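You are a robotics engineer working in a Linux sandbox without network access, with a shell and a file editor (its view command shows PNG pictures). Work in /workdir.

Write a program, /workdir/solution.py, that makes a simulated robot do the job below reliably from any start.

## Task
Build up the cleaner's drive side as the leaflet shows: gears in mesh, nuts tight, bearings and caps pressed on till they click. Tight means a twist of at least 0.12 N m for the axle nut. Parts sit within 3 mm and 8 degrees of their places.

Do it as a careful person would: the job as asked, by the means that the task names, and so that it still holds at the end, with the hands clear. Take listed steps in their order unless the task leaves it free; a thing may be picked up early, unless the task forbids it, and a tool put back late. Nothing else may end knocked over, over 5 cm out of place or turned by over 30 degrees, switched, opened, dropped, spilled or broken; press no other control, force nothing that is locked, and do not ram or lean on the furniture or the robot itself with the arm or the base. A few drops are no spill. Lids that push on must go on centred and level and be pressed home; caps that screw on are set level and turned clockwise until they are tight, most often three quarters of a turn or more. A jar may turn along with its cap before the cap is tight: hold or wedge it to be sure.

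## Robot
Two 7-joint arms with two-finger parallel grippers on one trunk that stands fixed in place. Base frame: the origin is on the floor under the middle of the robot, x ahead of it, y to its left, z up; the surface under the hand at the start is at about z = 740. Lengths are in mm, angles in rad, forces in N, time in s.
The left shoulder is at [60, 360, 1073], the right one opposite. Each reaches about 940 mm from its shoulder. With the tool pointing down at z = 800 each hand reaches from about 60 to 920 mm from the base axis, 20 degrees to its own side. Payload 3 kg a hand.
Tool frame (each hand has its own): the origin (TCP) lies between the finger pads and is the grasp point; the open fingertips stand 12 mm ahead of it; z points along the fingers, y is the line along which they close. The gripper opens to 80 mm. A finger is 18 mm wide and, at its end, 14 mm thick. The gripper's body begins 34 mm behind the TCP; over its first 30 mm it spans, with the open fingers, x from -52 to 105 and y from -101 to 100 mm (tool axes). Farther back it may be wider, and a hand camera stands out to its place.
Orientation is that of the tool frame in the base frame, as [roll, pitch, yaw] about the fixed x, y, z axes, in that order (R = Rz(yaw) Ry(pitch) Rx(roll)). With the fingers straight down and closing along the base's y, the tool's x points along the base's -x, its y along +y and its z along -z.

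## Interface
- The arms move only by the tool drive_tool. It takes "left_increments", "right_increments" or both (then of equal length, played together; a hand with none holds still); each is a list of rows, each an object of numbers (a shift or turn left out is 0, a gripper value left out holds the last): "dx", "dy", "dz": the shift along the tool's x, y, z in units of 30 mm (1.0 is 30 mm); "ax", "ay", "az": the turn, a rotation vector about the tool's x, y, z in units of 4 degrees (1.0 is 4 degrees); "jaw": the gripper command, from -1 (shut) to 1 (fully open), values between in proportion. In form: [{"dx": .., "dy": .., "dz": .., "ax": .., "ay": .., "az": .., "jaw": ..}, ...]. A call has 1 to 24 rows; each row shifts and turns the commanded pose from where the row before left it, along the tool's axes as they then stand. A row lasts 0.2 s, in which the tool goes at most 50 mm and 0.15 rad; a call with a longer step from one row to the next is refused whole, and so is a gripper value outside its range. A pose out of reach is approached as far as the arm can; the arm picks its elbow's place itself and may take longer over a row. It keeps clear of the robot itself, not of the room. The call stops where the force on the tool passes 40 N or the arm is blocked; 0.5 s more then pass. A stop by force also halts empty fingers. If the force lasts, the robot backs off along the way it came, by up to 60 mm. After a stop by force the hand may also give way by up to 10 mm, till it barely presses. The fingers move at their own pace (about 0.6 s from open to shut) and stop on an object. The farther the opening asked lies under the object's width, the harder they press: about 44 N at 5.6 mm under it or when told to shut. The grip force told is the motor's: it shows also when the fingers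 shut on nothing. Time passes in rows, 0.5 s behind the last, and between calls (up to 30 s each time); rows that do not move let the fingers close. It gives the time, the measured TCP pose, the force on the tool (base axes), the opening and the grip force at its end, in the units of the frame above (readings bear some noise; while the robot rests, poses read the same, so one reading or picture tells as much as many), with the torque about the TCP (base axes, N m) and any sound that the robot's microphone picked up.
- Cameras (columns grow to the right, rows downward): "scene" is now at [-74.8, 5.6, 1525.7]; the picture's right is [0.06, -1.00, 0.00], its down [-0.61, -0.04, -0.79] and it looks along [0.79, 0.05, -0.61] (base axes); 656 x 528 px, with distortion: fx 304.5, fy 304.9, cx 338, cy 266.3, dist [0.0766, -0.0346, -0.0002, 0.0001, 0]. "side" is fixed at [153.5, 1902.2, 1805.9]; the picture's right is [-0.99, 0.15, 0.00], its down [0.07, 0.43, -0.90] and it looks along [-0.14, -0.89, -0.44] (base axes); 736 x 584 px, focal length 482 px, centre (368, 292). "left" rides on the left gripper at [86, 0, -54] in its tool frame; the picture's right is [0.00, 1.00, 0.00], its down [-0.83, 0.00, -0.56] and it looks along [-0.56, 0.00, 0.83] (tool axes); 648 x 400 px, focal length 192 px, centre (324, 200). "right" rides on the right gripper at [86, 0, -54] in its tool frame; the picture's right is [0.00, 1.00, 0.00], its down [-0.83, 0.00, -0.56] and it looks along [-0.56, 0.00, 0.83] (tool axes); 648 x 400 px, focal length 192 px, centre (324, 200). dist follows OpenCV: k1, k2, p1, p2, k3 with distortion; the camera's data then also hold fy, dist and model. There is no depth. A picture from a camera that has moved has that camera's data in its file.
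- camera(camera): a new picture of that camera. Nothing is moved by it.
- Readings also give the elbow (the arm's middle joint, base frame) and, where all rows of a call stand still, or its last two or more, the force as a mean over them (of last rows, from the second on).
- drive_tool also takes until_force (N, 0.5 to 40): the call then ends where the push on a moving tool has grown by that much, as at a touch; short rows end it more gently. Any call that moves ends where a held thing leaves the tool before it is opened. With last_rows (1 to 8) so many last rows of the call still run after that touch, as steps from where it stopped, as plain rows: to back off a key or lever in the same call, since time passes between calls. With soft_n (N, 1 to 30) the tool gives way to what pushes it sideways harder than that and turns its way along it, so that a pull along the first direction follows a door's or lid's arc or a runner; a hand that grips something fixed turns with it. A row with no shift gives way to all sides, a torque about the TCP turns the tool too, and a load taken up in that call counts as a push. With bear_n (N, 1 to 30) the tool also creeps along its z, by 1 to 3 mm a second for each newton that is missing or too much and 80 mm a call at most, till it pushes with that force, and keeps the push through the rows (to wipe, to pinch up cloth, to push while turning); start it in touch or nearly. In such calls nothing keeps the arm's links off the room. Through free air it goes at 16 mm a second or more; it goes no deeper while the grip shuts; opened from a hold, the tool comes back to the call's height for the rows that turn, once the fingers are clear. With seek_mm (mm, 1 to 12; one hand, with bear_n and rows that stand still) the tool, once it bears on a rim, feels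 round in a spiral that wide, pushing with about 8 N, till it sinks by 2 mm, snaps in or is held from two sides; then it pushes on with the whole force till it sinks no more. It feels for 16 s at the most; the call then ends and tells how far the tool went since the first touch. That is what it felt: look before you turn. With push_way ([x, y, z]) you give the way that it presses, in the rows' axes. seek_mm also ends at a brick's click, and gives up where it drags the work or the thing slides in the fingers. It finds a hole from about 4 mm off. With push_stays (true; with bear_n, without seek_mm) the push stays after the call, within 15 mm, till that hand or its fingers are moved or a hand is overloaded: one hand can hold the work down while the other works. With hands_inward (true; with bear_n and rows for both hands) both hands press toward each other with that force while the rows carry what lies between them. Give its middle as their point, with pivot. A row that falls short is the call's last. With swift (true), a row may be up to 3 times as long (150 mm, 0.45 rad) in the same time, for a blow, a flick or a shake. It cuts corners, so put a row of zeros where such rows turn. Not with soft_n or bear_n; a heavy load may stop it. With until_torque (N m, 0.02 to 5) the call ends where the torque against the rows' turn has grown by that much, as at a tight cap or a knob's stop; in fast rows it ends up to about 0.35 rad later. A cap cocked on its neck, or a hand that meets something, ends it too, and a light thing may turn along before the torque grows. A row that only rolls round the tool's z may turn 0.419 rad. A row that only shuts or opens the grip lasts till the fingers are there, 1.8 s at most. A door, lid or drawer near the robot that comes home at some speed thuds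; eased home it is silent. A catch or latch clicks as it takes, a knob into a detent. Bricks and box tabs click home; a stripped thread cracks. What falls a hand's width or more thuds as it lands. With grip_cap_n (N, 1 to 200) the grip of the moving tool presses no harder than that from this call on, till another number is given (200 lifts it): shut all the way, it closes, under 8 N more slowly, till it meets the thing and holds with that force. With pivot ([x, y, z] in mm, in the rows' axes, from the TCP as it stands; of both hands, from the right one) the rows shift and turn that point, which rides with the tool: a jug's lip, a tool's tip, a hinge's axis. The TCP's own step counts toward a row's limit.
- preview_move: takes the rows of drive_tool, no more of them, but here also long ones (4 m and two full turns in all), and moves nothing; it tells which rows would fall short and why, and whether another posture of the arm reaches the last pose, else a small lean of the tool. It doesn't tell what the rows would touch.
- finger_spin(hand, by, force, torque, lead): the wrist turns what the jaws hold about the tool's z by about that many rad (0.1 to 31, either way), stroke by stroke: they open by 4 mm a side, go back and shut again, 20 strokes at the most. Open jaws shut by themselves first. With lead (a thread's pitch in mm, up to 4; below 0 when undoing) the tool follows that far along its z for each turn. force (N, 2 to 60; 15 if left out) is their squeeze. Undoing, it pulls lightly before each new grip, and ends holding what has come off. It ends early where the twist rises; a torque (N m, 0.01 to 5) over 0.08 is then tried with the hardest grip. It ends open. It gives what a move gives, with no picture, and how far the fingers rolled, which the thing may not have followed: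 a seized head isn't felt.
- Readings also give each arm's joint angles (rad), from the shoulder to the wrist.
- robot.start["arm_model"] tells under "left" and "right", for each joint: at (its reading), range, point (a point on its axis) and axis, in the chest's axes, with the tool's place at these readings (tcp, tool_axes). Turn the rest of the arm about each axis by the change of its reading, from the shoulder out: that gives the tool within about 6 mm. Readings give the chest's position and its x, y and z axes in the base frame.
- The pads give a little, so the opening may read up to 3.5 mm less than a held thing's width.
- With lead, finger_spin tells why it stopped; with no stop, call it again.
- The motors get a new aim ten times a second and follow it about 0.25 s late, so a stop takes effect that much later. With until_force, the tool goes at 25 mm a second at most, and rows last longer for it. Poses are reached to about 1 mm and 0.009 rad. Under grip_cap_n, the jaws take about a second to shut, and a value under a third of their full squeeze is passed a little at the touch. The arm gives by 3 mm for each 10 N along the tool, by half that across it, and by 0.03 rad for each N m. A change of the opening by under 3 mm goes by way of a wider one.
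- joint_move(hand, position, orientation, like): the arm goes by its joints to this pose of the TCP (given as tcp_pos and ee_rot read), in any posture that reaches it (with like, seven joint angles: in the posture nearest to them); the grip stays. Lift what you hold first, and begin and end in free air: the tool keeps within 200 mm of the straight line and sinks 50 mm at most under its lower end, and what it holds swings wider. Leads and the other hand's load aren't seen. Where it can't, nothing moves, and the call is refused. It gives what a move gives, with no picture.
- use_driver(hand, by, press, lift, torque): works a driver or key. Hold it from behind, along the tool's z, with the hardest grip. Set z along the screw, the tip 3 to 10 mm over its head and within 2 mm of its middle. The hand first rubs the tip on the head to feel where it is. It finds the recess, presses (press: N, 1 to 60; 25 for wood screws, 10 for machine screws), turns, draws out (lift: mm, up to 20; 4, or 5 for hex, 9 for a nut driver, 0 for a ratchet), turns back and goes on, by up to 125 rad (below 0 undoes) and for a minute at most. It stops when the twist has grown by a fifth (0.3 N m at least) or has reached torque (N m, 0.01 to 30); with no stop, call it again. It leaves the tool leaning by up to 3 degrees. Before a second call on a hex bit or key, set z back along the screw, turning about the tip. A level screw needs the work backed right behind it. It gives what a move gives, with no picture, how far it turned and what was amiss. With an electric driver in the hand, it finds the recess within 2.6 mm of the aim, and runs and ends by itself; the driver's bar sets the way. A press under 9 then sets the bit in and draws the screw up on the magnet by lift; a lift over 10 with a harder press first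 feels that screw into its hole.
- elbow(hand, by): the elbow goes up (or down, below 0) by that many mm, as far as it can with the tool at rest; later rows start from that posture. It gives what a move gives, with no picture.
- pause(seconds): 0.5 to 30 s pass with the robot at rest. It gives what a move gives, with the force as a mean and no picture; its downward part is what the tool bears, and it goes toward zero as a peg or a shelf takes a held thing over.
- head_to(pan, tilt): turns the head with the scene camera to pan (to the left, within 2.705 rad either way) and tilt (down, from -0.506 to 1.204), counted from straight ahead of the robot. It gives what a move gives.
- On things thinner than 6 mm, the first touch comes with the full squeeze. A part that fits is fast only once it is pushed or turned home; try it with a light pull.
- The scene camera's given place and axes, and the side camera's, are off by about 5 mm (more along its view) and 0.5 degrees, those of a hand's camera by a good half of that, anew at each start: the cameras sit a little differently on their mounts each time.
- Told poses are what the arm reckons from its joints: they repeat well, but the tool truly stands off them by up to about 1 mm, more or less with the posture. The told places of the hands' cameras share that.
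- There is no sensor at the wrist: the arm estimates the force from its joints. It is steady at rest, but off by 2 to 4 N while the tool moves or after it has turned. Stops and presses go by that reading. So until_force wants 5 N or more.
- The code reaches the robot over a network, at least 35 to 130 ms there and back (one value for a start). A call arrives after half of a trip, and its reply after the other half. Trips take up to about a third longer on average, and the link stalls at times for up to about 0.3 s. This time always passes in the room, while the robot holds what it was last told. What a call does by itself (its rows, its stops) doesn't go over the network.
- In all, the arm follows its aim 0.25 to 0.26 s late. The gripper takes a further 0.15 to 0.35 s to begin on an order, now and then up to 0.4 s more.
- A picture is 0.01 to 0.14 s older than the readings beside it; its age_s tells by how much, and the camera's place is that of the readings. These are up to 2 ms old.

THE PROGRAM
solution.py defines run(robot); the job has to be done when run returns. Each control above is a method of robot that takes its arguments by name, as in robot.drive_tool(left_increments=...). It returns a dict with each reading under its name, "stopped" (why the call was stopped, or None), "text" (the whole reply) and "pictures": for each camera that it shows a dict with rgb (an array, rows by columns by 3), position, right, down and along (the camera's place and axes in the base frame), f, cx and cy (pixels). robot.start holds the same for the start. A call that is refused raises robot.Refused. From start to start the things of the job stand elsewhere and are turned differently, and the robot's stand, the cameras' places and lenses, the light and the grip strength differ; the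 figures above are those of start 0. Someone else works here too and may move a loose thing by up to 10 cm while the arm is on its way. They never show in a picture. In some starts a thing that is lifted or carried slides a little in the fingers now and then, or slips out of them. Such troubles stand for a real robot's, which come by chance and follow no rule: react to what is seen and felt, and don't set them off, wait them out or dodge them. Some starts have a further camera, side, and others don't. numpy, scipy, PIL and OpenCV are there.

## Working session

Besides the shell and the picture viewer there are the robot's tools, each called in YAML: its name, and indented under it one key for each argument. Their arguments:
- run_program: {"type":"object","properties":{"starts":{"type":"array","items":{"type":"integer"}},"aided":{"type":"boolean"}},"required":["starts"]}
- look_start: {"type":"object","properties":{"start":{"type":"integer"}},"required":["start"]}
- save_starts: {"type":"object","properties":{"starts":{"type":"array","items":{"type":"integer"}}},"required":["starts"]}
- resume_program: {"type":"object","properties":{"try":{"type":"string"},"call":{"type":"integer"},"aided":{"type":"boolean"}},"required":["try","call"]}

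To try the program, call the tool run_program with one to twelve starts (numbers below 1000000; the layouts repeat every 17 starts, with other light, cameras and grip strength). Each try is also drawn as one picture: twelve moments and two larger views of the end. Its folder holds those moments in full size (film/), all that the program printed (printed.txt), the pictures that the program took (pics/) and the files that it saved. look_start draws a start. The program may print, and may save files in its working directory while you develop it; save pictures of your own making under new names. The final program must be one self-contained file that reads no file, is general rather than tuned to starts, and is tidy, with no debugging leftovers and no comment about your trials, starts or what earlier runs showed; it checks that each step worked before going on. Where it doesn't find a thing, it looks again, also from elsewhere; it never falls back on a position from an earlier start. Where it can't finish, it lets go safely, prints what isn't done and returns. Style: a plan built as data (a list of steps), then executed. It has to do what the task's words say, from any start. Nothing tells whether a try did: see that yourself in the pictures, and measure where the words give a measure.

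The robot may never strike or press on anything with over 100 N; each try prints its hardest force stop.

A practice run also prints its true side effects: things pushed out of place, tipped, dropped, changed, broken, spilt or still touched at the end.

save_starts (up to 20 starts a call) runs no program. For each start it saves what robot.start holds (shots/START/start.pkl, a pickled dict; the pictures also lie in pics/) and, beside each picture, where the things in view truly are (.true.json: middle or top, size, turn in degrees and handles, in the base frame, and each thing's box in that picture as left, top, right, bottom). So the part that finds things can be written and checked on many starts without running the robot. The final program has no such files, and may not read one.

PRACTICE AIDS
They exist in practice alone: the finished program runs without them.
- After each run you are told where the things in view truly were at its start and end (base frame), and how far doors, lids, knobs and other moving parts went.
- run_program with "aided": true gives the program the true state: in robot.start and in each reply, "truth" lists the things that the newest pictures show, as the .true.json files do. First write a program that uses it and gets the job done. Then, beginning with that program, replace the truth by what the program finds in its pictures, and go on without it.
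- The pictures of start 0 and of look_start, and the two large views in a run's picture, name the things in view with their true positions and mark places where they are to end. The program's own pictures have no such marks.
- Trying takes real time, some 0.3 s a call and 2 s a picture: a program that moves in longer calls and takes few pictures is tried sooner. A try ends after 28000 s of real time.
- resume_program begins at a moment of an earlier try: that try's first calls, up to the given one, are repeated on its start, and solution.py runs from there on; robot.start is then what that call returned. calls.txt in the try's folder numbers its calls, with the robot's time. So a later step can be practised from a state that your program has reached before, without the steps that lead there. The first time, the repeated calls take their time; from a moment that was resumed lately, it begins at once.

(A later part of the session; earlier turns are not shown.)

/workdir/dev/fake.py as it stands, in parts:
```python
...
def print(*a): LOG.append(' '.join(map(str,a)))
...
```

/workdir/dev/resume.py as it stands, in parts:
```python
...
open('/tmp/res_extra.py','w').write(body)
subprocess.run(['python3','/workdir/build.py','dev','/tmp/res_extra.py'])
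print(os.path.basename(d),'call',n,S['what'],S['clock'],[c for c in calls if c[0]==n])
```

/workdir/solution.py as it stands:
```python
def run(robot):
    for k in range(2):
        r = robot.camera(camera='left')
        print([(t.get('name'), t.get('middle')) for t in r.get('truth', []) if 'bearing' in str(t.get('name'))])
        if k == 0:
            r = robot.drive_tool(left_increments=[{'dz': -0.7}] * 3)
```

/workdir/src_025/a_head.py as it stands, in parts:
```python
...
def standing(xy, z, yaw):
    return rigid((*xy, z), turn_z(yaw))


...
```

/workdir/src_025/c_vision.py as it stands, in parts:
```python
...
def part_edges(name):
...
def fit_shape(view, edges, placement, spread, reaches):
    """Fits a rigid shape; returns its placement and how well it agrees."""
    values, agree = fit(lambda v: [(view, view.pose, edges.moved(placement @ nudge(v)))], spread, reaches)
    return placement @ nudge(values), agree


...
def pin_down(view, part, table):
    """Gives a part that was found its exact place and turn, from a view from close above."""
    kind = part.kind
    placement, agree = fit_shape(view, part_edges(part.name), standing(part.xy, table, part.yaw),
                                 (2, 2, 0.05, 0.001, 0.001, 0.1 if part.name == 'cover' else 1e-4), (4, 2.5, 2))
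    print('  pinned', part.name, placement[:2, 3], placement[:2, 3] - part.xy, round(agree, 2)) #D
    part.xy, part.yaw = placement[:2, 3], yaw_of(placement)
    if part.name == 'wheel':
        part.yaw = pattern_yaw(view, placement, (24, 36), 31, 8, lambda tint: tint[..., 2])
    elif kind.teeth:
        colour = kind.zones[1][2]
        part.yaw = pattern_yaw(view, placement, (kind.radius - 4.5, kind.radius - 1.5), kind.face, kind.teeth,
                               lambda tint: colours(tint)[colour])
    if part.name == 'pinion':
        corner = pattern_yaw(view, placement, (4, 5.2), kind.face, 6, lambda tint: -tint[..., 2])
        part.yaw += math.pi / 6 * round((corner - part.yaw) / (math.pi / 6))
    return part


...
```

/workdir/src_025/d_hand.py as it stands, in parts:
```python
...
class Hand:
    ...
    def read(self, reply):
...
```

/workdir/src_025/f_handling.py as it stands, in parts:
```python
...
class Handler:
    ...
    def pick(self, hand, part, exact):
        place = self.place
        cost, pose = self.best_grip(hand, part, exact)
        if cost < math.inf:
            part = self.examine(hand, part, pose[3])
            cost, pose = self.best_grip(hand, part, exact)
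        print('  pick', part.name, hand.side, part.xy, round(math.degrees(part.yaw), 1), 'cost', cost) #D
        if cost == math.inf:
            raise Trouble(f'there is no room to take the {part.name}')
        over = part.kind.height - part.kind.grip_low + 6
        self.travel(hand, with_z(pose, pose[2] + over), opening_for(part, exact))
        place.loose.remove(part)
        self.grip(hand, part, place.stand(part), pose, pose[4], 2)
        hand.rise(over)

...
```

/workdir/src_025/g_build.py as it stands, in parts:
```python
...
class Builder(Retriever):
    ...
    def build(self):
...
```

```bash
cd /workdir; cat src/c_vision.py | grep -v '#D$'; cat build.py
```

```text
# ------------------------------------------------------------------ pictures

FIELD = np.array([(470, -660), (1050, 660)])    # the corners of what the arms can reach of the table
FIELD_CORE = grid(np.arange(600, 930, 5), np.arange(-420, 420, 5))


def camera_pose(picture):
    return rigid(picture['position'], np.array([picture[k] for k in ('right', 'down', 'along')]).T)


def sample(image, pixels, mode=cv2.INTER_LINEAR):
    return cv2.remap(image, pixels.astype(np.float32), None, mode)


def paint(image, pixels, value):
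    cv2.fillConvexPoly(image, cv2.convexHull(pixels.round().astype(np.int32)), float(value))


def wood_tint(tints):
    """The commonest of the warmer tints."""
    warmth = tints[:, :2].sum(1)
    apart = length(tints[:, :2] - np.median(tints[warmth >= np.median(warmth), :2], 0))
    return np.median(tints[apart < apart.min() + 0.15], 0)


def colours(tint):
    """For each colour, how surely a tint shows it."""
    red, yellow, light = np.moveaxis(tint, -1, 0)
    grey = ramp(red + yellow, -0.05, -0.2) * ramp(red, -0.42, -0.3) * ramp(yellow, -0.55, -0.42)
    return {
        'wood': ramp(abs(red), 0.16, 0.08) * ramp(abs(yellow - 0.02), 0.18, 0.1),
        'grey': grey,
        'black': ramp(red, -0.25, -0.17) * ramp(light + 5 * (red + yellow).clip(-0.14, 0), -0.9, -1.2),
        'white': grey * ramp(light, -0.3, -0.05),
        'brass': ramp(red, -0.3, -0.18) * ramp(red, 0.45, 0.3) * ramp(yellow + 0.5 * light.clip(0), 0.02, 0.2),
        'green': ramp(red, -0.2, -0.35) * ramp(yellow, -0.3, -0.15),
        'red': ramp(red - yellow, 0.2, 0.4) * ramp(red, 0.05, 0.2),
        'blue': ramp(red, -0.21, -0.3) * ramp(yellow, -0.2, -0.32),
    }


class View:
    """A hand camera's picture; its tint is its colour relative to the wood of the table."""

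    def __init__(self, picture, told_mount, correction, opening, table):
        self.told = camera_pose(picture)
        self.tool = self.told @ np.linalg.inv(told_mount)
        self.pose = self.told @ nudge(correction)
        self.f, self.centre = picture['f'], np.array([picture['cx'], picture['cy']]) - 0.5
        self.rgb = picture['rgb'].astype(np.float32)
        self.clear = np.ones(self.rgb.shape[:2], np.float32)
        self.hide(apply(self.tool, grid((-25, 25), (-105, 105), (-60, -32))))
        for side in (-1, 1):
            pad = grid((-11, 11), side * (opening / 2 + np.array([-1, 17])), (-8, 14))
            root = grid((-13, 13), side * (opening / 2 + np.array([2, 30])), (-36, -24))
            self.hide(apply(self.tool, np.vstack([pad, root])))
        log = np.log(self.rgb + 8)
        tint = np.dstack([log[..., 0] - log[..., 1], log[..., 1] - log[..., 2], log.mean(2)])
        pixels = self.project(at_height(FIELD_CORE, table))
        seen = sample(tint, pixels)[sample(self.clear, pixels) > 0.99]
        self.tint = tint - wood_tint(seen if len(seen) > 50 else tint[::4, ::4].reshape(-1, 3))

    @property
    def eye(self):
        return self.pose[:3, 3]

    def hide(self, body):
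        """Marks what lies behind a convex body, given by points, as not to be seen."""
        paint(self.clear, self.project(body.reshape(-1, 3)), 0)

    def without(self, bodies):
        view = copy.copy(self)
        view.clear = self.clear.copy()
        for body in bodies:
            view.hide(body)
        return view

    def project(self, points, pose=None):
        pose = self.pose if pose is None else pose
        local = (points - pose[:3, 3]) @ pose[:3, :3]
        return self.centre + self.f * local[..., :2] / np.maximum(local[..., 2:], 1)


# ------------------------------------------------------------------ fitting shapes to edges

@dataclass
class Edges:
    points: np.ndarray
    tangents: np.ndarray    # counter-clockwise round the thing, as the camera sees it
    blue: np.ndarray        # which of them have blue on their inside and none on their outside

    def moved(self, matrix):
        return Edges(apply(matrix, self.points), self.tangents @ matrix[:3, :3].T, self.blue)

    def only(self, which):
        return Edges(self.points[which], self.tangents[which], self.blue[which])


def make_edges(points, tangents, blue=False):
    points = np.reshape(points, (-1, 3))
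    return Edges(points, np.reshape(tangents, (-1, 3)), np.full(len(points), blue))


def join_edges(pieces):
    return Edges(*(np.concatenate([getattr(p, key) for p in pieces]) for key in ('points', 'tangents', 'blue')))


def ring_edges(radius, z, centre=(0, 0), arc=(0, 2 * math.pi)):
    angles = np.linspace(*arc, max(12, round(min(radius, 20) * (arc[1] - arc[0]) / 2)), endpoint=False)
    return make_edges(at_height(centre + radius * unit(angles), z), at_height(unit(angles + math.pi / 2), 0))


def flank_edges(place, radius, foot, top, eye):
    """The two sides of an upright cylinder."""
    toward = eye[:2] - place
    bearing, aside = math.atan2(toward[1], toward[0]), math.acos(radius / max(length(toward), radius))
    rows = [(side, z) for side in (1, -1) for z in np.arange(foot + 2, top - 1, 3)]
    return make_edges([(*(place + radius * unit(bearing + side * aside)), z) for side, z in rows],
                      [(0, 0, -side) for side, z in rows])


def line_edges(a, b, z, trim, blue=False):
    along = (b - a) / length(b - a)
    steps = np.arange(trim, length(b - a) - trim + 0.1, 3)[:, None]
    return make_edges(at_height(a + steps * along, z), np.tile([*along, 0], (len(steps), 1)), blue)


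def sides(outline):
    return zip(outline, np.roll(outline, -1, 0))


def frame_edges(eye, covered=()):
    """The frame's silhouette against the table, and the studs at all places that aren't covered."""
    pieces = []
    for a, b in sides(FRAME_OUTLINE):
        outward = (b - a)[::-1] * (1, -1) / length(b - a)
        slant = (a - eye[:2]) @ outward / eye[2]
        if a[1] == b[1] and slant * (RIB_TOP - PLATE_TOP) > RIB_INSET:
            pieces.append(line_edges(a - RIB_INSET * outward, b - RIB_INSET * outward, RIB_TOP, 9, True))
        else:
            pieces.append(line_edges(a, b, PLATE_TOP if slant > 0 else PLATE_FOOT, 9, True))
    for place, radius, foot, top in STUDS:
        if place not in covered:
            pieces.append(ring_edges(radius, top, place))
            if length(eye[:2] - place) > 0.25 * eye[2]:
                pieces.append(flank_edges(np.array(place), radius, foot, top, eye))
    return join_edges(pieces)


def part_edges(name):
    kind = KINDS[name]
    pieces = [ring_edges(radius, z) for radius, z in kind.rings if z > 0]
    if name == 'cover':
        pieces += [line_edges(a, b, kind.face, 2) for a, b in sides(COVER_OUTLINE)]
        pieces += [line_edges(a, b, kind.height, 2) for a, b in sides(COVER_HANDLE)]
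        for side, out in ((1, 0), (-1, math.pi)):
            pieces += [ring_edges(COVER_EAR_RADIUS, kind.face, (side * COVER_EAR, 0), (out - 2.2, out + 2.2)),
                       ring_edges(COVER_HOLE_RADIUS, kind.face, (side * COVER_EAR, 0))]
    return join_edges(pieces)


def edge_pixels(view, pose, edges):
    """Where the edge points are in a picture, and their normals there."""
    pixels = view.project(edges.points, pose)
    along = view.project(edges.points + 0.1 * edges.tangents, pose) - pixels
    return pixels, along[:, ::-1] * (-1, 1) / (length(along)[:, None] + 1e-9)


def find_edges(view, pose, edges, reach):
    """Looks across each edge point for the edge: its pixel, its normal, whether seen and found."""
    pixels, normals = edge_pixels(view, pose, edges)
    steps = np.arange(-reach - 2, reach + 2.01, 0.25)
    lines = pixels[:, None] + steps[:, None] * normals[:, None]
    slope = 4 * gaussian_filter1d(sample(view.rgb, lines, cv2.INTER_CUBIC), 2, axis=1, order=1)
    strength = np.where(edges.blue[:, None], slope[..., 0] - slope[..., 2], length(slope))
    peaks = (strength > np.roll(strength, 1, 1)) & (strength >= np.roll(strength, -1, 1)) & (abs(steps) <= reach)
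    best = np.argmax(peaks * strength * np.exp(-0.5 * (steps / reach) ** 2), 1).clip(1, len(steps) - 2)
    before, peak, after = (strength[np.arange(len(best)), best + i] for i in (-1, 0, 1))
    found = peaks[np.arange(len(best)), best] & (peak > np.where(edges.blue, 7, 4))
    offset = steps[best] + found * 0.125 * (before - after) / np.minimum(before - 2 * peak + after, -1e-6)
    seen = sample(view.clear, lines[:, ::4]).min(1) > 0.99
    return pixels + offset[:, None] * normals, normals, seen, seen & found


def fit(model, spread, reaches):
    """Moves a model onto the edges of the pictures, looking for them ever nearer by.

    model(values) lists (view, camera pose, edges); the values start at zero, and spread is how far
    each may be off.  Returns the values and the share of visible edge points that agree with them.
    """
    spread = np.array(spread, float)
    values = np.zeros(len(spread))
    for reach in reaches:
        marks = [find_edges(*entry, reach) for entry in model(values)]
        seen, found = (np.concatenate([mark[i] for mark in marks]) for i in (2, 3))

        def misses(trial):
            return np.concatenate([((view.project(edges.points, pose) - mark[0]) * mark[1]).sum(1)
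                                   for (view, pose, edges), mark in zip(model(trial), marks)])[found]

        miss = misses(values)
        slopes = np.column_stack([(misses(values + step) - miss) * 1e4 for step in np.diag(spread) * 1e-4])
        change = np.zeros(len(values))
        for _ in range(6):
            weights = 2 / (1 + ((miss + slopes @ change) / (reach / 2.5)) ** 2) ** 2
            change = np.linalg.solve(slopes.T @ (slopes * weights[:, None]) + np.eye(len(values)),
                                     -values / spread - slopes.T @ (weights * miss))
        values = values + change * spread
    return values, np.sum(abs(miss + slopes @ change) < 0.8) / max(seen.sum(), 12)


def fit_shape(view, edges, placement, spread, reaches):
    """Fits a rigid shape; returns its placement and how well it agrees."""
    values, agree = fit(lambda v: [(view, view.pose, edges.moved(placement @ nudge(v)))], spread, reaches)
    return placement @ nudge(values), agree


def contrasts(view, edges):
    """For each edge point: how clearly the picture has an edge there, whether it is seen, and its normal."""
    pixels, normals = edge_pixels(view, view.pose, edges)
    pairs = pixels[:, None] + np.array([[-0.8], [0.8]]) * normals[:, None]
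    steps = length(np.diff(sample(view.tint, pairs), axis=1)[:, 0])
    return np.tanh(4 * steps), sample(view.clear, pairs).min(1) > 0.99, normals


def sag_of(view, name, placement):
    """How far a part in the fingers is seen to have slid down from its placement."""
    kind, pieces = KINDS[name], [part_edges(name)]
    if kind.zones and not kind.teeth:
        toward = eye_in(placement, view)
        pieces.append(ring_edges(kind.rings[0][0], 0, arc=math.atan2(toward[1], toward[0]) + np.array([-0.9, 0.9])))

    def sharpness(sag):
        contrast, seen, normals = contrasts(view, join_edges(pieces).moved(placement @ rigid((0, 0, -sag))))
        weights = abs(normals[:, 1]) * seen
        return weights @ contrast / max(weights.sum(), 5)

    return max(np.arange(-2, 7, 0.25), key=sharpness)


def eye_in(placement, view):
    return apply(np.linalg.inv(placement), view.eye)


def fit_camera(views, frame):
    """The camera's offset from its told place and the frame's placement, from views all round."""
    shapes = [frame_edges(eye_in(frame, view)) for view in views]

    def model(values):
        return [(view, view.told @ nudge(values[:6]), shape.moved(frame @ nudge(values[6:])))
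                for view, shape in zip(views, shapes)]

    values, agree = fit(model, (3, 3, 6, 0.01, 0.01, 0.01, 8, 8, 0.05, 0.001, 0.001, 0.05),
                        (18, 14, 12, 9, 9, 6, 6, 4, 2.5, 2, 2))
    return values[:6], frame @ nudge(values[6:]), agree


def fit_fingers(views):
    """How far the middle between the open fingers lies beside the told TCP, along their line."""
    views = [view.without([]) for view in views]
    for view in views:
        view.clear[:] = 1

    def model(values):
        pads = [make_edges([(x, values[0] + side * (40 + values[1]), z) for x, z in line], [along] * len(line))
                for side in (-1, 1) for line, along in (([(x, 12) for x in range(-6, 7, 2)], (1, 0, 0)),
                                                        ([(-9, z) for z in range(-6, 10, 2)], (0, 0, 1)))]
        return [(view, view.pose, join_edges(pads).moved(view.tool)) for view in views]

    return fit(model, (1.5, 2), (5, 3, 2))[0][0]


# ------------------------------------------------------------------ finding things on the table

@dataclass(eq=False)
class Part:
    name: str
    xy: np.ndarray
    yaw: float = 0.0
    score: float = 0.0

    def __post_init__(self):
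        self.kind = KINDS.get(self.name)

    def clashes(self, other):
        """Whether the two are too near each other to be both there."""
        return length(self.xy - other.xy) < max(self.kind.core + other.kind.core, 20 * (self.name == other.name))


class TopView:
    """Pictures redrawn as seen from straight above, true to scale at one height."""

    def __init__(self, views, area, z, scale=1):
        self.scale = scale
        self.xy = grid(*(np.arange(low, high, scale) for low, high in np.transpose(area)))
        self.tint = np.zeros((*self.xy.shape[:2], 3), np.float32)
        self.quality = np.zeros(self.xy.shape[:2], np.float32)
        points = at_height(self.xy, z).astype(np.float32)
        for view in views:
            pixels = view.project(points, view.pose.astype(np.float32))
            steepness = (view.eye[2] - z) / length(points - view.eye.astype(np.float32))
            quality = steepness * (sample(view.clear, pixels) > 0.99)
            better = quality > self.quality
            self.tint[better], self.quality[better] = sample(view.tint, pixels)[better], quality[better]
        self.seen = self.quality > 0.55
        self.colours = colours(self.tint)
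        smooth = cv2.GaussianBlur(self.tint, (0, 0), 0.6)
        gradient = np.gradient(smooth, axis=0) + 1j * np.gradient(smooth, axis=1)
        self.grain = (gradient ** 2).sum(2) / ((abs(gradient) ** 2).sum(2) + (0.06 * scale) ** 2)

    def offsets(self, radius):
        steps = np.arange(-math.ceil(radius / self.scale), math.ceil(radius / self.scale) + 1) * self.scale
        return grid(steps, steps)

    def total(self, image, kernel):
        """The sum of the image under the kernel, set at each place in turn; what is unseen counts 0."""
        return cv2.filter2D((image * self.seen).astype(np.float32), -1, kernel.astype(np.float32),
                            borderType=cv2.BORDER_CONSTANT)

    def share(self, colour, zone):
        return self.total(self.colours[colour], zone / zone.sum())

    def looks(self, inner, outer, look):
        """How much the ring round each place has a colour, is plain or round, or has so many teeth."""
        offsets = self.offsets(outer + 1) @ (1, 1j)
        zone = ramp(abs(offsets), inner - 0.5, inner + 0.5) * ramp(abs(offsets), outer + 0.5, outer - 0.5)
        if look in self.colours:
            return self.share(look, zone)
        if look == 'plain':
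            return self.total(1 - abs(self.grain) ** 2, zone / zone.sum())
        wave = zone / zone.sum() * np.exp(1j * (2 if look == 'round' else look) * np.angle(offsets))
        if look == 'round':
            return self.total(self.grain.real, wave.real) + self.total(self.grain.imag, wave.imag)
        return np.tanh(length(np.dstack([self.total(self.tint[..., i], part) for i in range(3)
                                         for part in (wave.real, wave.imag)])) / 0.06)


def find_round(top, name):
    score = np.prod([top.looks(*zone).clip(0) for zone in KINDS[name].zones], 0) ** 0.5
    peaks = np.argwhere((score == maximum_filter(score, 15)) & (score > 0.15))
    return [Part(name, top.xy[i, j], 0.0, score[i, j]) for i, j in peaks]


def find_blue(top, name, outside, radius, turns):
    """The best match for a blue shape on wood; outside(points) is the distance from its outline."""
    best = Part(name, top.xy[0, 0])
    for yaw in np.linspace(0, math.pi, turns, endpoint=False):
        distance = outside(top.offsets(radius + 16) @ turn_z(yaw)[:2, :2])
        score = top.share('blue', distance < 0) * top.share('wood', (distance > 2) & (distance < 14))
        i, j = np.unravel_index(score.argmax(), score.shape)
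        if score[i, j] > best.score:
            best = Part(name, top.xy[i, j], yaw, score[i, j])
    return best


def find_parts(views, area, table):
    """The parts that stand on the table within the area; where two kinds match, the better one."""
    found = [find_blue(TopView(views, area, table + KINDS['cover'].face, 2), 'cover', outside_cover, 54, 24)]
    (near, right), (far, left) = area
    for y, face in itertools.product(np.arange(right, left - 120, 400), {kind.face for kind in KINDS.values()}):
        strip = TopView(views, [(near, y), (far, min(y + 520, left))], table + face)
        found += [part for name, kind in KINDS.items() if kind.zones and kind.face == face
                  for part in find_round(strip, name)]
    parts = []
    for part in sorted(found, key=lambda p: -p.score):
        if part.score > (0.6 if part.name in ('cover', 'large gear') else 0.4) and not any(map(part.clashes, parts)):
            parts.append(part)
    return parts


def pattern_yaw(view, placement, radii, z, fold, look):
    """The yaw of a pattern that is repeated fold times round a part; look(tint) is high on it."""
    angles = np.linspace(0, 2 * math.pi, 360, endpoint=False)
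    points = at_height(np.multiply.outer(np.linspace(*radii, 5), unit(angles)), z)
    pixels = view.project(apply(placement, points))
    seen = sample(view.clear, pixels) > 0.99
    values = look(sample(view.tint, pixels))
    wave = np.sum((values - np.sum(values * seen) / max(seen.sum(), 1)) * seen * np.exp(1j * fold * angles))
    return yaw_of(placement) + np.angle(wave) / fold


def pin_down(view, part, table):
    """Gives a part that was found its exact place and turn, from a view from close above."""
    kind = part.kind
    placement, agree = fit_shape(view, part_edges(part.name), standing(part.xy, table, part.yaw),
                                 (2, 2, 0.05, 0.001, 0.001, 0.1 if part.name == 'cover' else 1e-4), (4, 2.5, 2))
    part.xy, part.yaw = placement[:2, 3], yaw_of(placement)
    if part.name == 'wheel':
        part.yaw = pattern_yaw(view, placement, (24, 36), 31, 8, lambda tint: tint[..., 2])
    elif kind.teeth:
        colour = kind.zones[1][2]
        part.yaw = pattern_yaw(view, placement, (kind.radius - 4.5, kind.radius - 1.5), kind.face, kind.teeth,
                               lambda tint: colours(tint)[colour])
    if part.name == 'pinion':
        corner = pattern_yaw(view, placement, (4, 5.2), kind.face, 6, lambda tint: -tint[..., 2])
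        part.yaw += math.pi / 6 * round((corner - part.yaw) / (math.pi / 6))
    return part


# ------------------------------------------------------------------ finding what has fallen

PATCH = 48                  # half the side of the patch in which a silhouette is matched, in its pixels


def signs_of(view, colour, known):
    """For each pixel: up to 1 where it shows the colour unexplained, and below 0 where it doesn't show it.

    known lists the things that are known to be there, lowest first, as (points, colours).
    """
    unexplained = np.ones_like(view.clear)
    for body, own in known:
        paint(unexplained, view.project(body), colour not in own)
    shows = colours(view.tint)[colour]
    return (view.clear * (shows * cv2.erode(unexplained, np.ones((5, 5))) - 0.6 * (1 - shows))).astype(np.float32)


def find_blobs(views, signs, area, table, kind):
    """The points over the area where most views show signs of the part, the clearest first."""
    step = max(3, kind.radius / 5)
    cells = grid(*(np.arange(low, high, step) for low, high in np.transpose(area)), table + np.arange(4, 80, step))
    votes, counts = np.zeros((2, *cells.shape[:3]))
    for view, image in zip(views, signs):
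        pixels = view.project(cells.reshape(len(cells), -1, 3))
        votes += sample(image, pixels).reshape(votes.shape)
        counts += sample(view.clear, pixels).reshape(votes.shape)
    near, wide = (gaussian_filter(votes / counts.clip(2), (size, size, 1), mode='nearest')
                  for size in np.array([0.45, 1.5]) * kind.radius / step)
    score = near - wide
    peaks = (score == maximum_filter(score, 7)) & (score > 0.12)
    return cells[peaks][np.argsort(-score[peaks])]


def postures(name):
    """Orientations of a part, some 15 degrees apart."""
    most, yaws = (2, np.arange(12) * math.pi / 12) if name == 'cover' else (12 if KINDS[name].stack else 6, [0])
    return [turn_z(way) @ turn_y(tilt) @ turn_z(yaw - way) for tilt in np.arange(most + 1) * math.pi / 12
            for way in np.linspace(0, 2 * math.pi, max(1, round(24 * math.sin(tilt))), endpoint=False) for yaw in yaws]


def unsupported(lowest, floors):
    """How far a part's lowest point is under the lowest floor beneath it, or over the highest."""
    return abs(lowest - np.clip(lowest, floors[0] - 1, floors[1] + 1))


def match_silhouette(views, signs, name, middle, reach, floors):
    """For each posture, the placement near the middle that the signs fill best; as (fill, placement), best first."""
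    kind = KINDS[name]
    bodies = [rims(*solid) - (0, 0, kind.height / 2) for solid in kind.solids]
    middles = middle + reach * grid(*[np.linspace(-1, 1, 17)] * 3).reshape(289, 17, 3)
    patches = []
    for view, image in zip(views, signs):
        centre = view.project(middle)
        bounds = middle + (kind.radius + reach) * np.vstack([np.eye(3), -np.eye(3)])
        zoom = PATCH / abs(view.project(bounds) - centre).max()
        pixels = centre + grid(*[np.arange(-PATCH, PATCH + 1)] * 2)[..., ::-1] / zoom
        patches.append((view, centre - PATCH / zoom, zoom, sample(cv2.GaussianBlur(image, (0, 0), 0.5 / zoom), pixels)))
    matches = []
    for axes in postures(name):
        total, area = 0, 0
        for view, corner, zoom, patch in patches:
            mask = np.zeros_like(patch)
            for body in bodies:
                paint(mask, (view.project(middle + body @ axes.T) - corner) * zoom, 1)
            total += sample(cv2.filter2D(patch, -1, mask, borderType=cv2.BORDER_CONSTANT),
                            (view.project(middles) - corner) * zoom)
            area += mask.sum()
        total = total - 0.1 * area * unsupported(middles[..., 2] + (np.vstack(bodies) @ axes[2]).min(), floors)
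        best = middles.reshape(-1, 3)[total.argmax()]
        matches.append((total.max(), total.max() / max(area, 1), rigid(best - axes[:, 2] * kind.height / 2, axes)))
    return [match[1:] for match in sorted(matches, key=lambda match: -match[0])]


def visible_edges(name, eye):
    """The edges of a part that are seen from a point, all in the part's own axes."""
    kind = KINDS[name]
    if name == 'cover':
        return part_edges(name)
    rings = {*kind.rings, *((radius, 0) for radius, _ in kind.rings if not kind.stack),
             *((radius, z) for radius, *ends in kind.stack for z in ends)}
    edges = join_edges([*(ring_edges(*ring) for ring in sorted(rings)),
                        *(flank_edges(np.array(place), *step, eye) for place, *step in kind.solids if not kind.teeth)])
    rays = (eye - edges.points) / length(eye - edges.points)[:, None]
    on_rays = edges.points[:, None] + np.geomspace(1, 90, 24)[:, None] * rays[:, None]
    return edges.only(~kind.holds(on_rays, -0.6).any(1))


def fit_fallen(views, name, placement, floors):
    """Fits a part in any posture to the edges; returns how strongly they bear it out, and its placement."""
    for reaches in ((5, 3.5), (2.5, 2)):
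        shapes = [visible_edges(name, eye_in(placement, view)) for view in views]
        values, agree = fit(lambda v: [(view, view.pose, shape.moved(placement @ nudge(v)))
                                       for view, shape in zip(views, shapes)], (2, 2, 2, 0.1, 0.1, 0.1), reaches)
        placement = placement @ nudge(values)
    marks = [contrasts(view, shape.moved(placement)) for view, shape in zip(views, shapes)]
    support = sum(np.sum((contrast - 0.4) * seen) for contrast, seen, _ in marks)
    lowest = min(apply(placement, rims(*solid))[:, 2].min() for solid in KINDS[name].solids)
    return support - 40 * unsupported(lowest, floors), agree, placement


def open_end_down(views, placement):
    """A cap's placement, turned over if need be so that its foot is the end with the dark hole."""
    height, evidence = KINDS['cap'].height, 0
    for view, (z, way) in itertools.product(views, ((0, -1), (height, 1))):
        toward = eye_in(placement, view) - (0, 0, z)
        rings = at_height(np.multiply.outer((1, 2, 5.5, 6.5), unit(np.arange(12) * math.pi / 6)), z)
        light = sample(view.tint, view.project(apply(placement, rings)))[..., 2].mean(1)
        evidence -= way * max(0, way * toward[2] / length(toward) - 0.2) * (light @ (-0.5, -0.5, 0.5, 0.5) - 0.12)
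    return placement if evidence >= 0 else placement @ rigid((0, 0, height), turn_y(math.pi))


def find_posture(views, signs, name, middle, floors):
    """The placement of a part that lies in any way round about a point, if one does."""
    kind = KINDS[name]
    for reach in (12 + kind.radius / 3, 4 + kind.radius / 10):
        matches = match_silhouette(views, signs, name, middle, reach, floors)
        fill, best = matches[0]
        middle = apply(best, np.array([0, 0, kind.height / 2]))
    axes = np.array([placement[:3, 2] for _, placement in matches])
    rivals = {0, np.argmax(axes[:, 2] > 0.99)}
    if kind.stack:
        rivals |= {np.argmax(axes @ axes[0] < -0.8), np.argmin(axes[:, 2])}
    fits = [fit_fallen(views, name, matches[rival][1], floors) for rival in sorted(rivals)]
    _, agree, placement = max(fits, key=lambda result: result[0])
    if fill < 0.2 or agree < 0.4:
        return None
    return open_end_down(views, placement) if name == 'cap' else placement

import glob,sys,re
mode=sys.argv[1] if len(sys.argv)>1 else 'dev'
s=''.join(open(f).read() for f in sorted(glob.glob('/workdir/src/*.py')))
if mode=='final':
    s=''.join(l for l in s.splitlines(True) if not l.rstrip().endswith('#D')).rstrip()+'\n'
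else:
    s+='\n'+open('/workdir/dev/shim.py').read()
    for f in sys.argv[2:]: s+='\n'+open(f).read()
open('/workdir/solution.py','w').write(s); compile(s,'s','exec'); print(mode,len(s.splitlines()),'lines')
```

```bash
cd /workdir; cat dev/ed.py | head -12; grep -n "agree" src/c_vision.py | grep -n "pinned\|fit_shape(view, part_edges"; python3 - <<'E'
exec(open('/workdir/dev/ed.py').read())
s=open(C).read()
import re
s=s.replace("""    placement, agree = fit_shape(view, part_edges(part.name), standing(part.xy, table, part.yaw),
                                 (2, 2, 0.05,""","""    placement, _ = fit_shape(view, part_edges(part.name), standing(part.xy, table, part.yaw),
                             (2, 2, 0.05,""")
s=''.join(l for l in s.splitlines(True) if not ("'  pinned'" in l))
open(C,'w').write(s)
s=open(F).read()
print(s.count("there is no room to take the {part.name}"))
s=s.replace("there is no room to take the {part.name}","the {part.name} is hemmed in or out of reach")
open(F,'w').write(s)
E
python3 - <<'E'
s=open('/workdir/build.py').read()
s=s.replace("s=''.join(open(f).read() for f in sorted(glob.glob('/workdir/src/*.py')))","s='\\n\\n\\n'.join(open(f).read().strip('\\n') for f in sorted(glob.glob('/workdir/src/*.py')))+'\\n'")
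open('/workdir/build.py','w').write(s)
E
python3 build.py final; grep -nE '.{121,}' solution.py; grep -n "print(" solution.py; grep -nE "#D|keep\(|mark\(|open\(|pickle|truth" solution.py; python3 -m pyflakes solution.py 2>&1 | head; python3 -m pycodestyle --max-line-length=120 solution.py 2>&1 | head -20; awk 'NF==0{n++; if(n>2) print NR": 3 blanks"; next}{n=0}' solution.py
```

```text
def sub(p,a,b,n=1):
    s=open(p).read(); assert s.count(a)>=1,(p,a); open(p,'w').write(s.replace(a,b) if n==0 else s.replace(a,b,n))
A,B,C,D,E_,F,R,G=('/workdir/src/'+n for n in('a_head.py','b_things.py','c_vision.py','d_hand.py','e_place.py','f_handling.py','f_retrieve.py','g_build.py'))
7:387:    placement, agree = fit_shape(view, part_edges(part.name), standing(part.xy, table, part.yaw),
8:389:    print('  pinned', part.name, placement[:2, 3], placement[:2, 3] - part.xy, round(agree, 2)) #D
2
final 2046 lines
1836:            print(f'the {step.name} left the fingers over its pin')
2016:                print(f'{trouble}: trying again')
2042:        print('Not done: ' + '; '.join(left) if left else 'The drive side is built up.')
python3.13: No module named pyflakes
python3.13: No module named pycodestyle
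```

run_program:
  starts: [500,501,502,503,504,505]
  aided: false

```text
start 500: the program ran to its end; ended at 1232 s after 487 calls; force stops 0; side effects: none; picture: runs/027_start500/film.png
truly, at the start (base frame, mm): cleaner side frame middle [802.0, -29.0, 776.0], turned -92.0 degrees; white pinion middle [611.0, -172.0, 746.0], turned 107.0 degrees; large idler gear middle [615.0, -434.0, 746.0], turned 17.0 degrees; small idler gear middle [681.0, -94.0, 746.0], turned 128.0 degrees; axle spacer middle [568.0, 151.0, 744.0], turned -128.0 degrees; drive wheel middle [816.0, 272.0, 761.0], turned 71.0 degrees; bumper roller middle [625.0, 119.0, 749.0], turned -97.0 degrees; axle spacer middle [809.0, -241.0, 744.0], turned 138.0 degrees; drive wheel middle [713.0, -342.0, 761.0], turned 88.0 degrees; bumper roller middle [811.0, -436.0, 749.0], turned 130.0 degrees; gear cover middle [589.0, -9.0, 751.0], turned 157.0 degrees; sealed bearing middle [703.0, 80.0, 744.0], turned 170.0 degrees; axle nut middle [673.0, 358.0, 747.0], turned -90.0 degrees; sealed bearing middle [696.0, -228.0, 744.0], turned -31.0 degrees; axle nut middle [814.0, -314.0, 747.0], turned 131.0 degrees; push cap middle [623.0, -244.0, 746.0], turned -101.0 degrees
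truly, at the end (base frame, mm): cleaner side frame middle [715.0, 51.0, 776.0], turned -94.0 degrees; large idler gear middle [717.0, 86.0, 765.0], turned -107.0 degrees; small idler gear middle [712.0, 10.0, 765.0], turned 94.0 degrees; drive wheel middle [721.0, 141.0, 780.0], turned 74.0 degrees; bumper roller middle [726.0, 213.0, 763.0], turned 169.0 degrees; drive wheel middle [708.0, -40.0, 780.0], turned 89.0 degrees; bumper roller middle [703.0, -112.0, 763.0], turned 157.0 degrees; gear cover middle [715.0, 45.0, 787.0], turned 86.0 degrees; sealed bearing middle [721.0, 141.0, 800.0], turned 162.0 degrees; axle nut middle [721.0, 141.0, 812.0], turned 47.0 degrees; sealed bearing middle [708.0, -40.0, 800.0], turned -25.0 degrees; axle nut middle [709.0, -40.0, 812.0], turned -84.0 degrees; push cap middle [672.0, 48.0, 791.0], turned -116.0 degrees; push cap middle [726.0, 213.0, 780.0], turned 9.0 degrees; push cap middle [704.0, -112.0, 779.0], turned -168.0 degrees; push cap middle [756.0, 43.0, 791.0], turned 157.0 degrees
truly, parts that move: white spares box right lid wing turns from 90 (shut) to 0 (open) degrees: 0 at the start, 0 to 0 on the way, 0 at the end
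the small gear did not come between the fingers: trying again
The drive side is built up.

start 501: the program ran to its end; ended at 1324 s after 552 calls; force stops 0; side effects: none; picture: runs/027_start501/film.png
truly, at the start (base frame, mm): cleaner side frame middle [774.0, 55.0, 776.0], turned -89.0 degrees; white pinion middle [659.0, 80.0, 746.0], turned 131.0 degrees; large idler gear middle [654.0, 163.0, 746.0], turned 173.0 degrees; small idler gear middle [767.0, 296.0, 746.0], turned -105.0 degrees; axle spacer middle [597.0, 26.0, 744.0], turned -44.0 degrees; drive wheel middle [912.0, 428.0, 761.0], turned -148.0 degrees; bumper roller middle [644.0, 302.0, 749.0], turned 167.0 degrees; axle spacer middle [693.0, -278.0, 744.0], turned 158.0 degrees; drive wheel middle [810.0, -230.0, 761.0], turned -90.0 degrees; bumper roller middle [854.0, -324.0, 749.0], turned 11.0 degrees; gear cover middle [895.0, -84.0, 751.0], turned -180.0 degrees; sealed bearing middle [643.0, 234.0, 744.0], turned 37.0 degrees; axle nut middle [628.0, 376.0, 747.0], turned 117.0 degrees; sealed bearing middle [698.0, -340.0, 744.0], turned -119.0 degrees; axle nut middle [634.0, -219.0, 747.0], turned 119.0 degrees; push cap middle [688.0, -227.0, 746.0], turned -174.0 degrees
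truly, at the end (base frame, mm): cleaner side frame middle [723.0, 75.0, 776.0], turned -88.0 degrees; large idler gear middle [722.0, 111.0, 765.0], turned 170.0 degrees; small idler gear middle [724.0, 35.0, 765.0], turned 104.0 degrees; drive wheel middle [721.0, 166.0, 780.0], turned -144.0 degrees; bumper roller middle [718.0, 238.0, 763.0], turned 78.0 degrees; drive wheel middle [726.0, -15.0, 780.0], turned -91.0 degrees; bumper roller middle [728.0, -88.0, 763.0], turned 143.0 degrees; gear cover middle [724.0, 71.0, 787.0], turned -88.0 degrees; sealed bearing middle [721.0, 166.0, 800.0], turned 38.0 degrees; axle nut middle [720.0, 166.0, 812.0], turned -94.0 degrees; sealed bearing middle [726.0, -15.0, 800.0], turned -158.0 degrees; axle nut middle [726.0, -15.0, 812.0], turned -146.0 degrees; push cap middle [728.0, -87.0, 779.0], turned 118.0 degrees; push cap middle [765.0, 72.0, 791.0], turned -84.0 degrees; push cap middle [681.0, 69.0, 791.0], turned 137.0 degrees; push cap middle [718.0, 238.0, 779.0], turned 1.0 degrees
truly, parts that move: white spares box lid flap turns from 90 (shut) to 0 (open) degrees: 0 at the start, 0 to 0 on the way, 0 at the end
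the wheel slipped from the fingers: trying again
The drive side is built up.

start 502: the program ran to its end; ended at 1235 s after 490 calls; force stops 0; side effects: none; picture: runs/027_start502/film.png
truly, at the start (base frame, mm): cleaner side frame middle [799.0, 14.0, 776.0], turned -94.0 degrees; white pinion middle [663.0, 258.0, 746.0], turned 65.0 degrees; large idler gear middle [622.0, -225.0, 746.0], turned 5.0 degrees; small idler gear middle [582.0, 451.0, 746.0], turned -7.0 degrees; axle spacer middle [631.0, 143.0, 744.0], turned 2.0 degrees; drive wheel middle [807.0, 341.0, 761.0], turned -169.0 degrees; bumper roller middle [633.0, 315.0, 749.0], turned -96.0 degrees; axle spacer middle [720.0, -419.0, 744.0], turned -159.0 degrees; drive wheel middle [877.0, -278.0, 761.0], turned -59.0 degrees; bumper roller middle [630.0, -83.0, 749.0], turned -32.0 degrees; gear cover middle [650.0, 26.0, 751.0], turned 138.0 degrees; sealed bearing middle [698.0, 197.0, 744.0], turned -173.0 degrees; axle nut middle [648.0, 494.0, 747.0], turned 28.0 degrees; sealed bearing middle [653.0, -405.0, 744.0], turned 46.0 degrees; axle nut middle [780.0, -240.0, 747.0], turned 132.0 degrees; push cap middle [586.0, -337.0, 746.0], turned 148.0 degrees
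truly, at the end (base frame, mm): cleaner side frame middle [715.0, -49.0, 776.0], turned -97.0 degrees; large idler gear middle [719.0, -14.0, 765.0], turned 39.0 degrees; small idler gear middle [711.0, -89.0, 765.0], turned 119.0 degrees; drive wheel middle [725.0, 41.0, 780.0], turned -159.0 degrees; bumper roller middle [734.0, 113.0, 763.0], turned 167.0 degrees; drive wheel middle [705.0, -139.0, 780.0], turned -51.0 degrees; bumper roller middle [696.0, -211.0, 763.0], turned 61.0 degrees; gear cover middle [714.0, -54.0, 787.0], turned 84.0 degrees; sealed bearing middle [725.0, 41.0, 800.0], turned -129.0 degrees; axle nut middle [726.0, 41.0, 812.0], turned -163.0 degrees; sealed bearing middle [705.0, -139.0, 800.0], turned 51.0 degrees; axle nut middle [705.0, -139.0, 812.0], turned -77.0 degrees; push cap middle [696.0, -211.0, 779.0], turned -149.0 degrees; push cap middle [734.0, 113.0, 779.0], turned -153.0 degrees; push cap middle [756.0, -59.0, 791.0], turned 118.0 degrees; push cap middle [673.0, -49.0, 791.0], turned -137.0 degrees
The drive side is built up.

start 503: the program ran to its end; ended at 1218 s after 485 calls; force stops 0; side effects: none; picture: runs/027_start503/film.png
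truly, at the start (base frame, mm): cleaner side frame middle [773.0, 57.0, 776.0], turned -91.0 degrees; white pinion middle [618.0, 305.0, 746.0], turned 51.0 degrees; large idler gear middle [646.0, -74.0, 746.0], turned -108.0 degrees; small idler gear middle [594.0, 440.0, 746.0], turned 180.0 degrees; axle spacer middle [811.0, 275.0, 744.0], turned 162.0 degrees; drive wheel middle [801.0, 352.0, 761.0], turned -96.0 degrees; bumper roller middle [706.0, 378.0, 749.0], turned 85.0 degrees; axle spacer middle [671.0, 152.0, 744.0], turned -104.0 degrees; drive wheel middle [716.0, -221.0, 761.0], turned 35.0 degrees; bumper roller middle [583.0, -204.0, 749.0], turned 75.0 degrees; gear cover middle [605.0, 25.0, 751.0], turned -99.0 degrees; sealed bearing middle [895.0, 161.0, 744.0], turned -166.0 degrees; axle nut middle [892.0, 339.0, 747.0], turned 36.0 degrees; sealed bearing middle [563.0, -291.0, 744.0], turned -100.0 degrees; axle nut middle [623.0, -324.0, 747.0], turned 126.0 degrees; push cap middle [812.0, -283.0, 746.0], turned 54.0 degrees
truly, at the end (base frame, mm): cleaner side frame middle [734.0, 73.0, 776.0], turned -82.0 degrees; large idler gear middle [729.0, 108.0, 765.0], turned -77.0 degrees; small idler gear middle [740.0, 33.0, 765.0], turned 42.0 degrees; drive wheel middle [721.0, 163.0, 780.0], turned -91.0 degrees; bumper roller middle [711.0, 234.0, 763.0], turned 3.0 degrees; drive wheel middle [747.0, -17.0, 780.0], turned -20.0 degrees; bumper roller middle [757.0, -89.0, 763.0], turned 175.0 degrees; gear cover middle [735.0, 68.0, 787.0], turned -82.0 degrees; sealed bearing middle [721.0, 163.0, 800.0], turned -169.0 degrees; axle nut middle [721.0, 163.0, 812.0], turned 178.0 degrees; sealed bearing middle [747.0,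 -17.0, 800.0], turned -163.0 degrees; axle nut middle [747.0, -17.0, 812.0], turned -144.0 degrees; push cap middle [757.0, -89.0, 779.0], turned 51.0 degrees; push cap middle [711.0, 234.0, 779.0], turned 140.0 degrees; push cap middle [693.0, 62.0, 791.0], turned 1.0 degrees; push cap middle [776.0, 74.0, 791.0], turned 14.0 degrees
truly, parts that move: white spares box lid flap turns from 90 (shut) to 0 (open) degrees: 0 at the start, 0 to 0 on the way, 0 at the end
The drive side is built up.

start 504: the program ran to its end; ended at 1239 s after 495 calls; force stops 0; side effects: none; picture: runs/027_start504/film.png
truly, at the start (base frame, mm): cleaner side frame middle [735.0, -28.0, 776.0], turned 174.0 degrees; white pinion middle [931.0, 216.0, 746.0], turned 54.0 degrees; large idler gear middle [661.0, -190.0, 746.0], turned -73.0 degrees; small idler gear middle [811.0, 259.0, 746.0], turned 122.0 degrees; axle spacer middle [816.0, 327.0, 744.0], turned 44.0 degrees; drive wheel middle [646.0, 513.0, 761.0], turned -4.0 degrees; bumper roller middle [639.0, 299.0, 749.0], turned 32.0 degrees; axle spacer middle [814.0, -161.0, 744.0], turned 98.0 degrees; drive wheel middle [818.0, -238.0, 761.0], turned 180.0 degrees; bumper roller middle [644.0, -273.0, 749.0], turned -51.0 degrees; gear cover middle [676.0, 155.0, 751.0], turned 107.0 degrees; sealed bearing middle [734.0, 264.0, 744.0], turned -145.0 degrees; axle nut middle [811.0, 119.0, 747.0], turned 107.0 degrees; sealed bearing middle [726.0, -221.0, 744.0], turned -108.0 degrees; axle nut middle [558.0, -325.0, 747.0], turned -7.0 degrees; push cap middle [709.0, -334.0, 746.0], turned 51.0 degrees
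truly, at the end (base frame, mm): cleaner side frame middle [678.0, -32.0, 776.0], turned 133.0 degrees; white pinion middle [675.0, -28.0, 765.0], turned 73.0 degrees; large idler gear middle [703.0, -58.0, 765.0], turned -111.0 degrees; small idler gear middle [651.0, -2.0, 765.0], turned 164.0 degrees; drive wheel middle [617.0, 35.0, 780.0], turned -13.0 degrees; bumper roller middle [567.0, 88.0, 763.0], turned -15.0 degrees; drive wheel middle [740.0, -98.0, 780.0], turned 180.0 degrees; bumper roller middle [789.0, -151.0, 763.0], turned 82.0 degrees; gear cover middle [675.0, -28.0, 787.0], turned 133.0 degrees; sealed bearing middle [617.0, 35.0, 800.0], turned -152.0 degrees; axle nut middle [617.0, 35.0, 812.0], turned -95.0 degrees; sealed bearing middle [740.0, -98.0, 800.0], turned -71.0 degrees; axle nut middle [740.0, -98.0, 812.0], turned 119.0 degrees; push cap middle [789.0, -151.0, 779.0], turned -6.0 degrees; push cap middle [706.0, 1.0, 791.0], turned 55.0 degrees; push cap middle [644.0, -56.0, 792.0], turned 123.0 degrees
truly, parts that move: white spares box lid flap turns from 90 (shut) to 0 (open) degrees: 0 at the start, 0 to 0 on the way, 0 at the end; white spares box right lid wing turns from 90 (shut) to 0 (open) degrees: 0 at the start, 0 to 0 on the way, 0 at the end
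The drive side is built up.

start 505: the program ran to its end; ended at 1315 s after 532 calls; force stops 0; side effects: none; picture: runs/027_start505/film.png
truly, at the start (base frame, mm): cleaner side frame middle [823.0, -41.0, 776.0], turned 82.0 degrees; white pinion middle [830.0, 202.0, 746.0], turned -43.0 degrees; large idler gear middle [641.0, -234.0, 746.0], turned -84.0 degrees; small idler gear middle [593.0, 68.0, 746.0], turned 0.0 degrees; axle spacer middle [706.0, 58.0, 744.0], turned 180.0 degrees; drive wheel middle [775.0, 309.0, 761.0], turned 14.0 degrees; bumper roller middle [625.0, 221.0, 749.0], turned 18.0 degrees; axle spacer middle [668.0, -403.0, 744.0], turned -23.0 degrees; drive wheel middle [823.0, -322.0, 761.0], turned -112.0 degrees; bumper roller middle [632.0, -337.0, 749.0], turned 122.0 degrees; gear cover middle [619.0, -34.0, 751.0], turned -64.0 degrees; sealed bearing middle [834.0, 408.0, 744.0], turned 60.0 degrees; axle nut middle [667.0, 291.0, 747.0], turned -27.0 degrees; sealed bearing middle [561.0, -411.0, 744.0], turned 41.0 degrees; axle nut middle [730.0, -386.0, 747.0], turned 73.0 degrees; push cap middle [632.0, -457.0, 746.0], turned -13.0 degrees
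truly, at the end (base frame, mm): cleaner side frame middle [731.0, -121.0, 776.0], turned 82.0 degrees; white pinion middle [732.0, -115.0, 765.0], turned -37.0 degrees; large idler gear middle [726.0, -155.0, 765.0], turned -55.0 degrees; small idler gear middle [736.0, -81.0, 765.0], turned 135.0 degrees; drive wheel middle [744.0, -31.0, 780.0], turned -4.0 degrees; bumper roller middle [753.0, 41.0, 763.0], turned -81.0 degrees; drive wheel middle [719.0, -210.0, 780.0], turned -109.0 degrees; bumper roller middle [709.0, -282.0, 763.0], turned -156.0 degrees; gear cover middle [732.0, -115.0, 787.0], turned -98.0 degrees; sealed bearing middle [744.0, -31.0, 800.0], turned 43.0 degrees; axle nut middle [744.0, -31.0, 812.0], turned 101.0 degrees; sealed bearing middle [719.0, -210.0, 800.0], turned 42.0 degrees; axle nut middle [719.0, -210.0, 812.0], turned -136.0 degrees; push cap middle [709.0, -282.0, 779.0], turned 48.0 degrees; push cap middle [753.0, 41.0, 779.0], turned -88.0 degrees; push cap middle [773.0, -121.0, 791.0], turned -164.0 degrees
the spacer did not come between the fingers: trying again
The drive side is built up.
```

View /workdir/runs/027_start504/film.png

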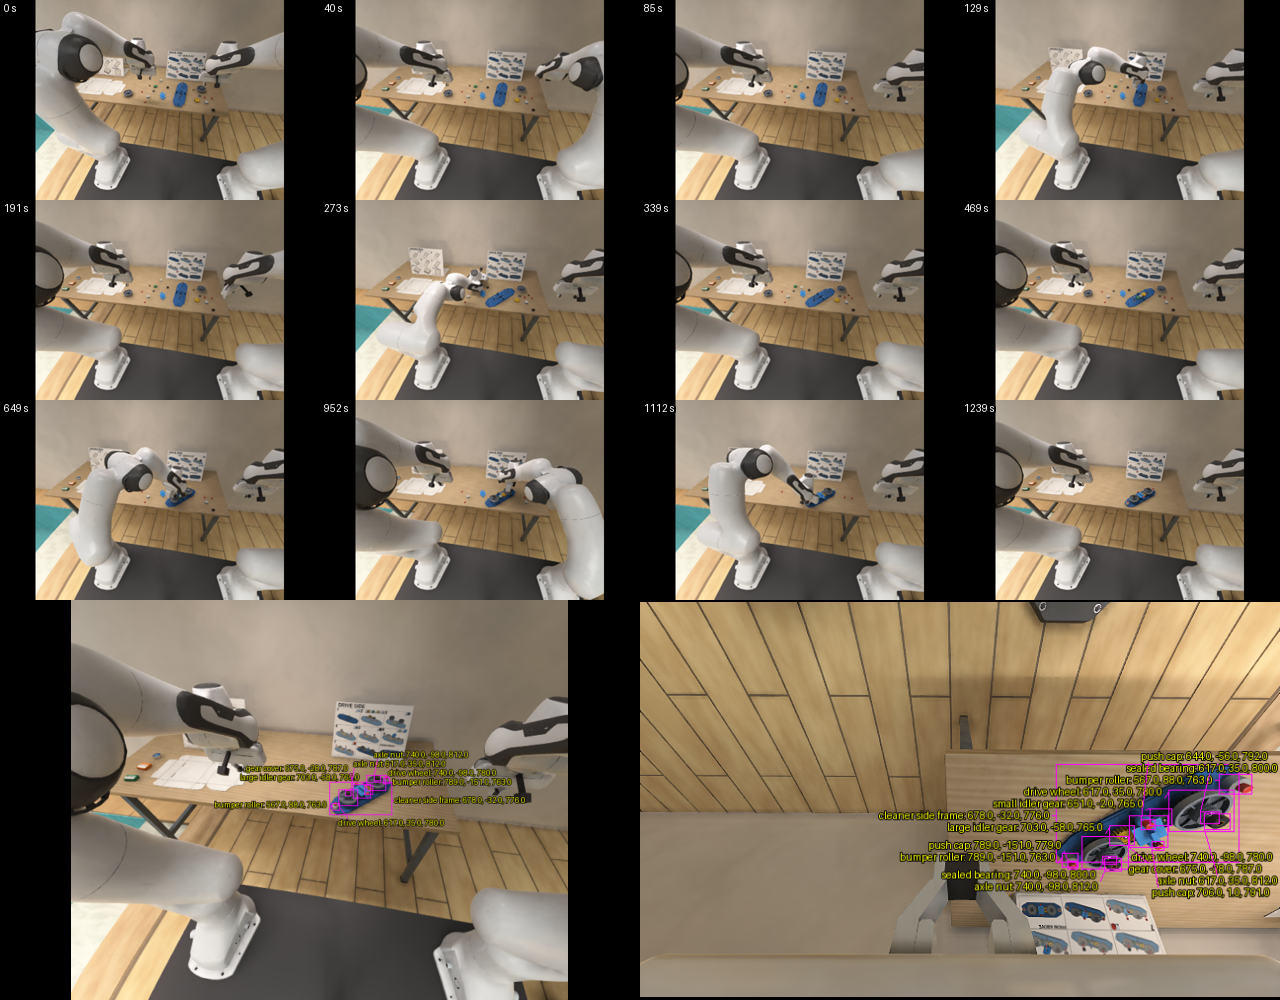

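```bash
cd /workdir; cp solution.py dev/final_027.py; ls runs/027_start504 runs/027_start504/film; cat runs/027_start504/printed.txt
```

```text
runs/027_start504:
calls.txt
film
film.png
pics
printed.txt
solution.py

runs/027_start504/film:
00_0s.png
01_40s.png
02_85s.png
03_129s.png
04_191s.png
05_273s.png
06_339s.png
07_469s.png
08_649s.png
09_952s.png
10_1112s.png
11_1239s.png
The drive side is built up.
```

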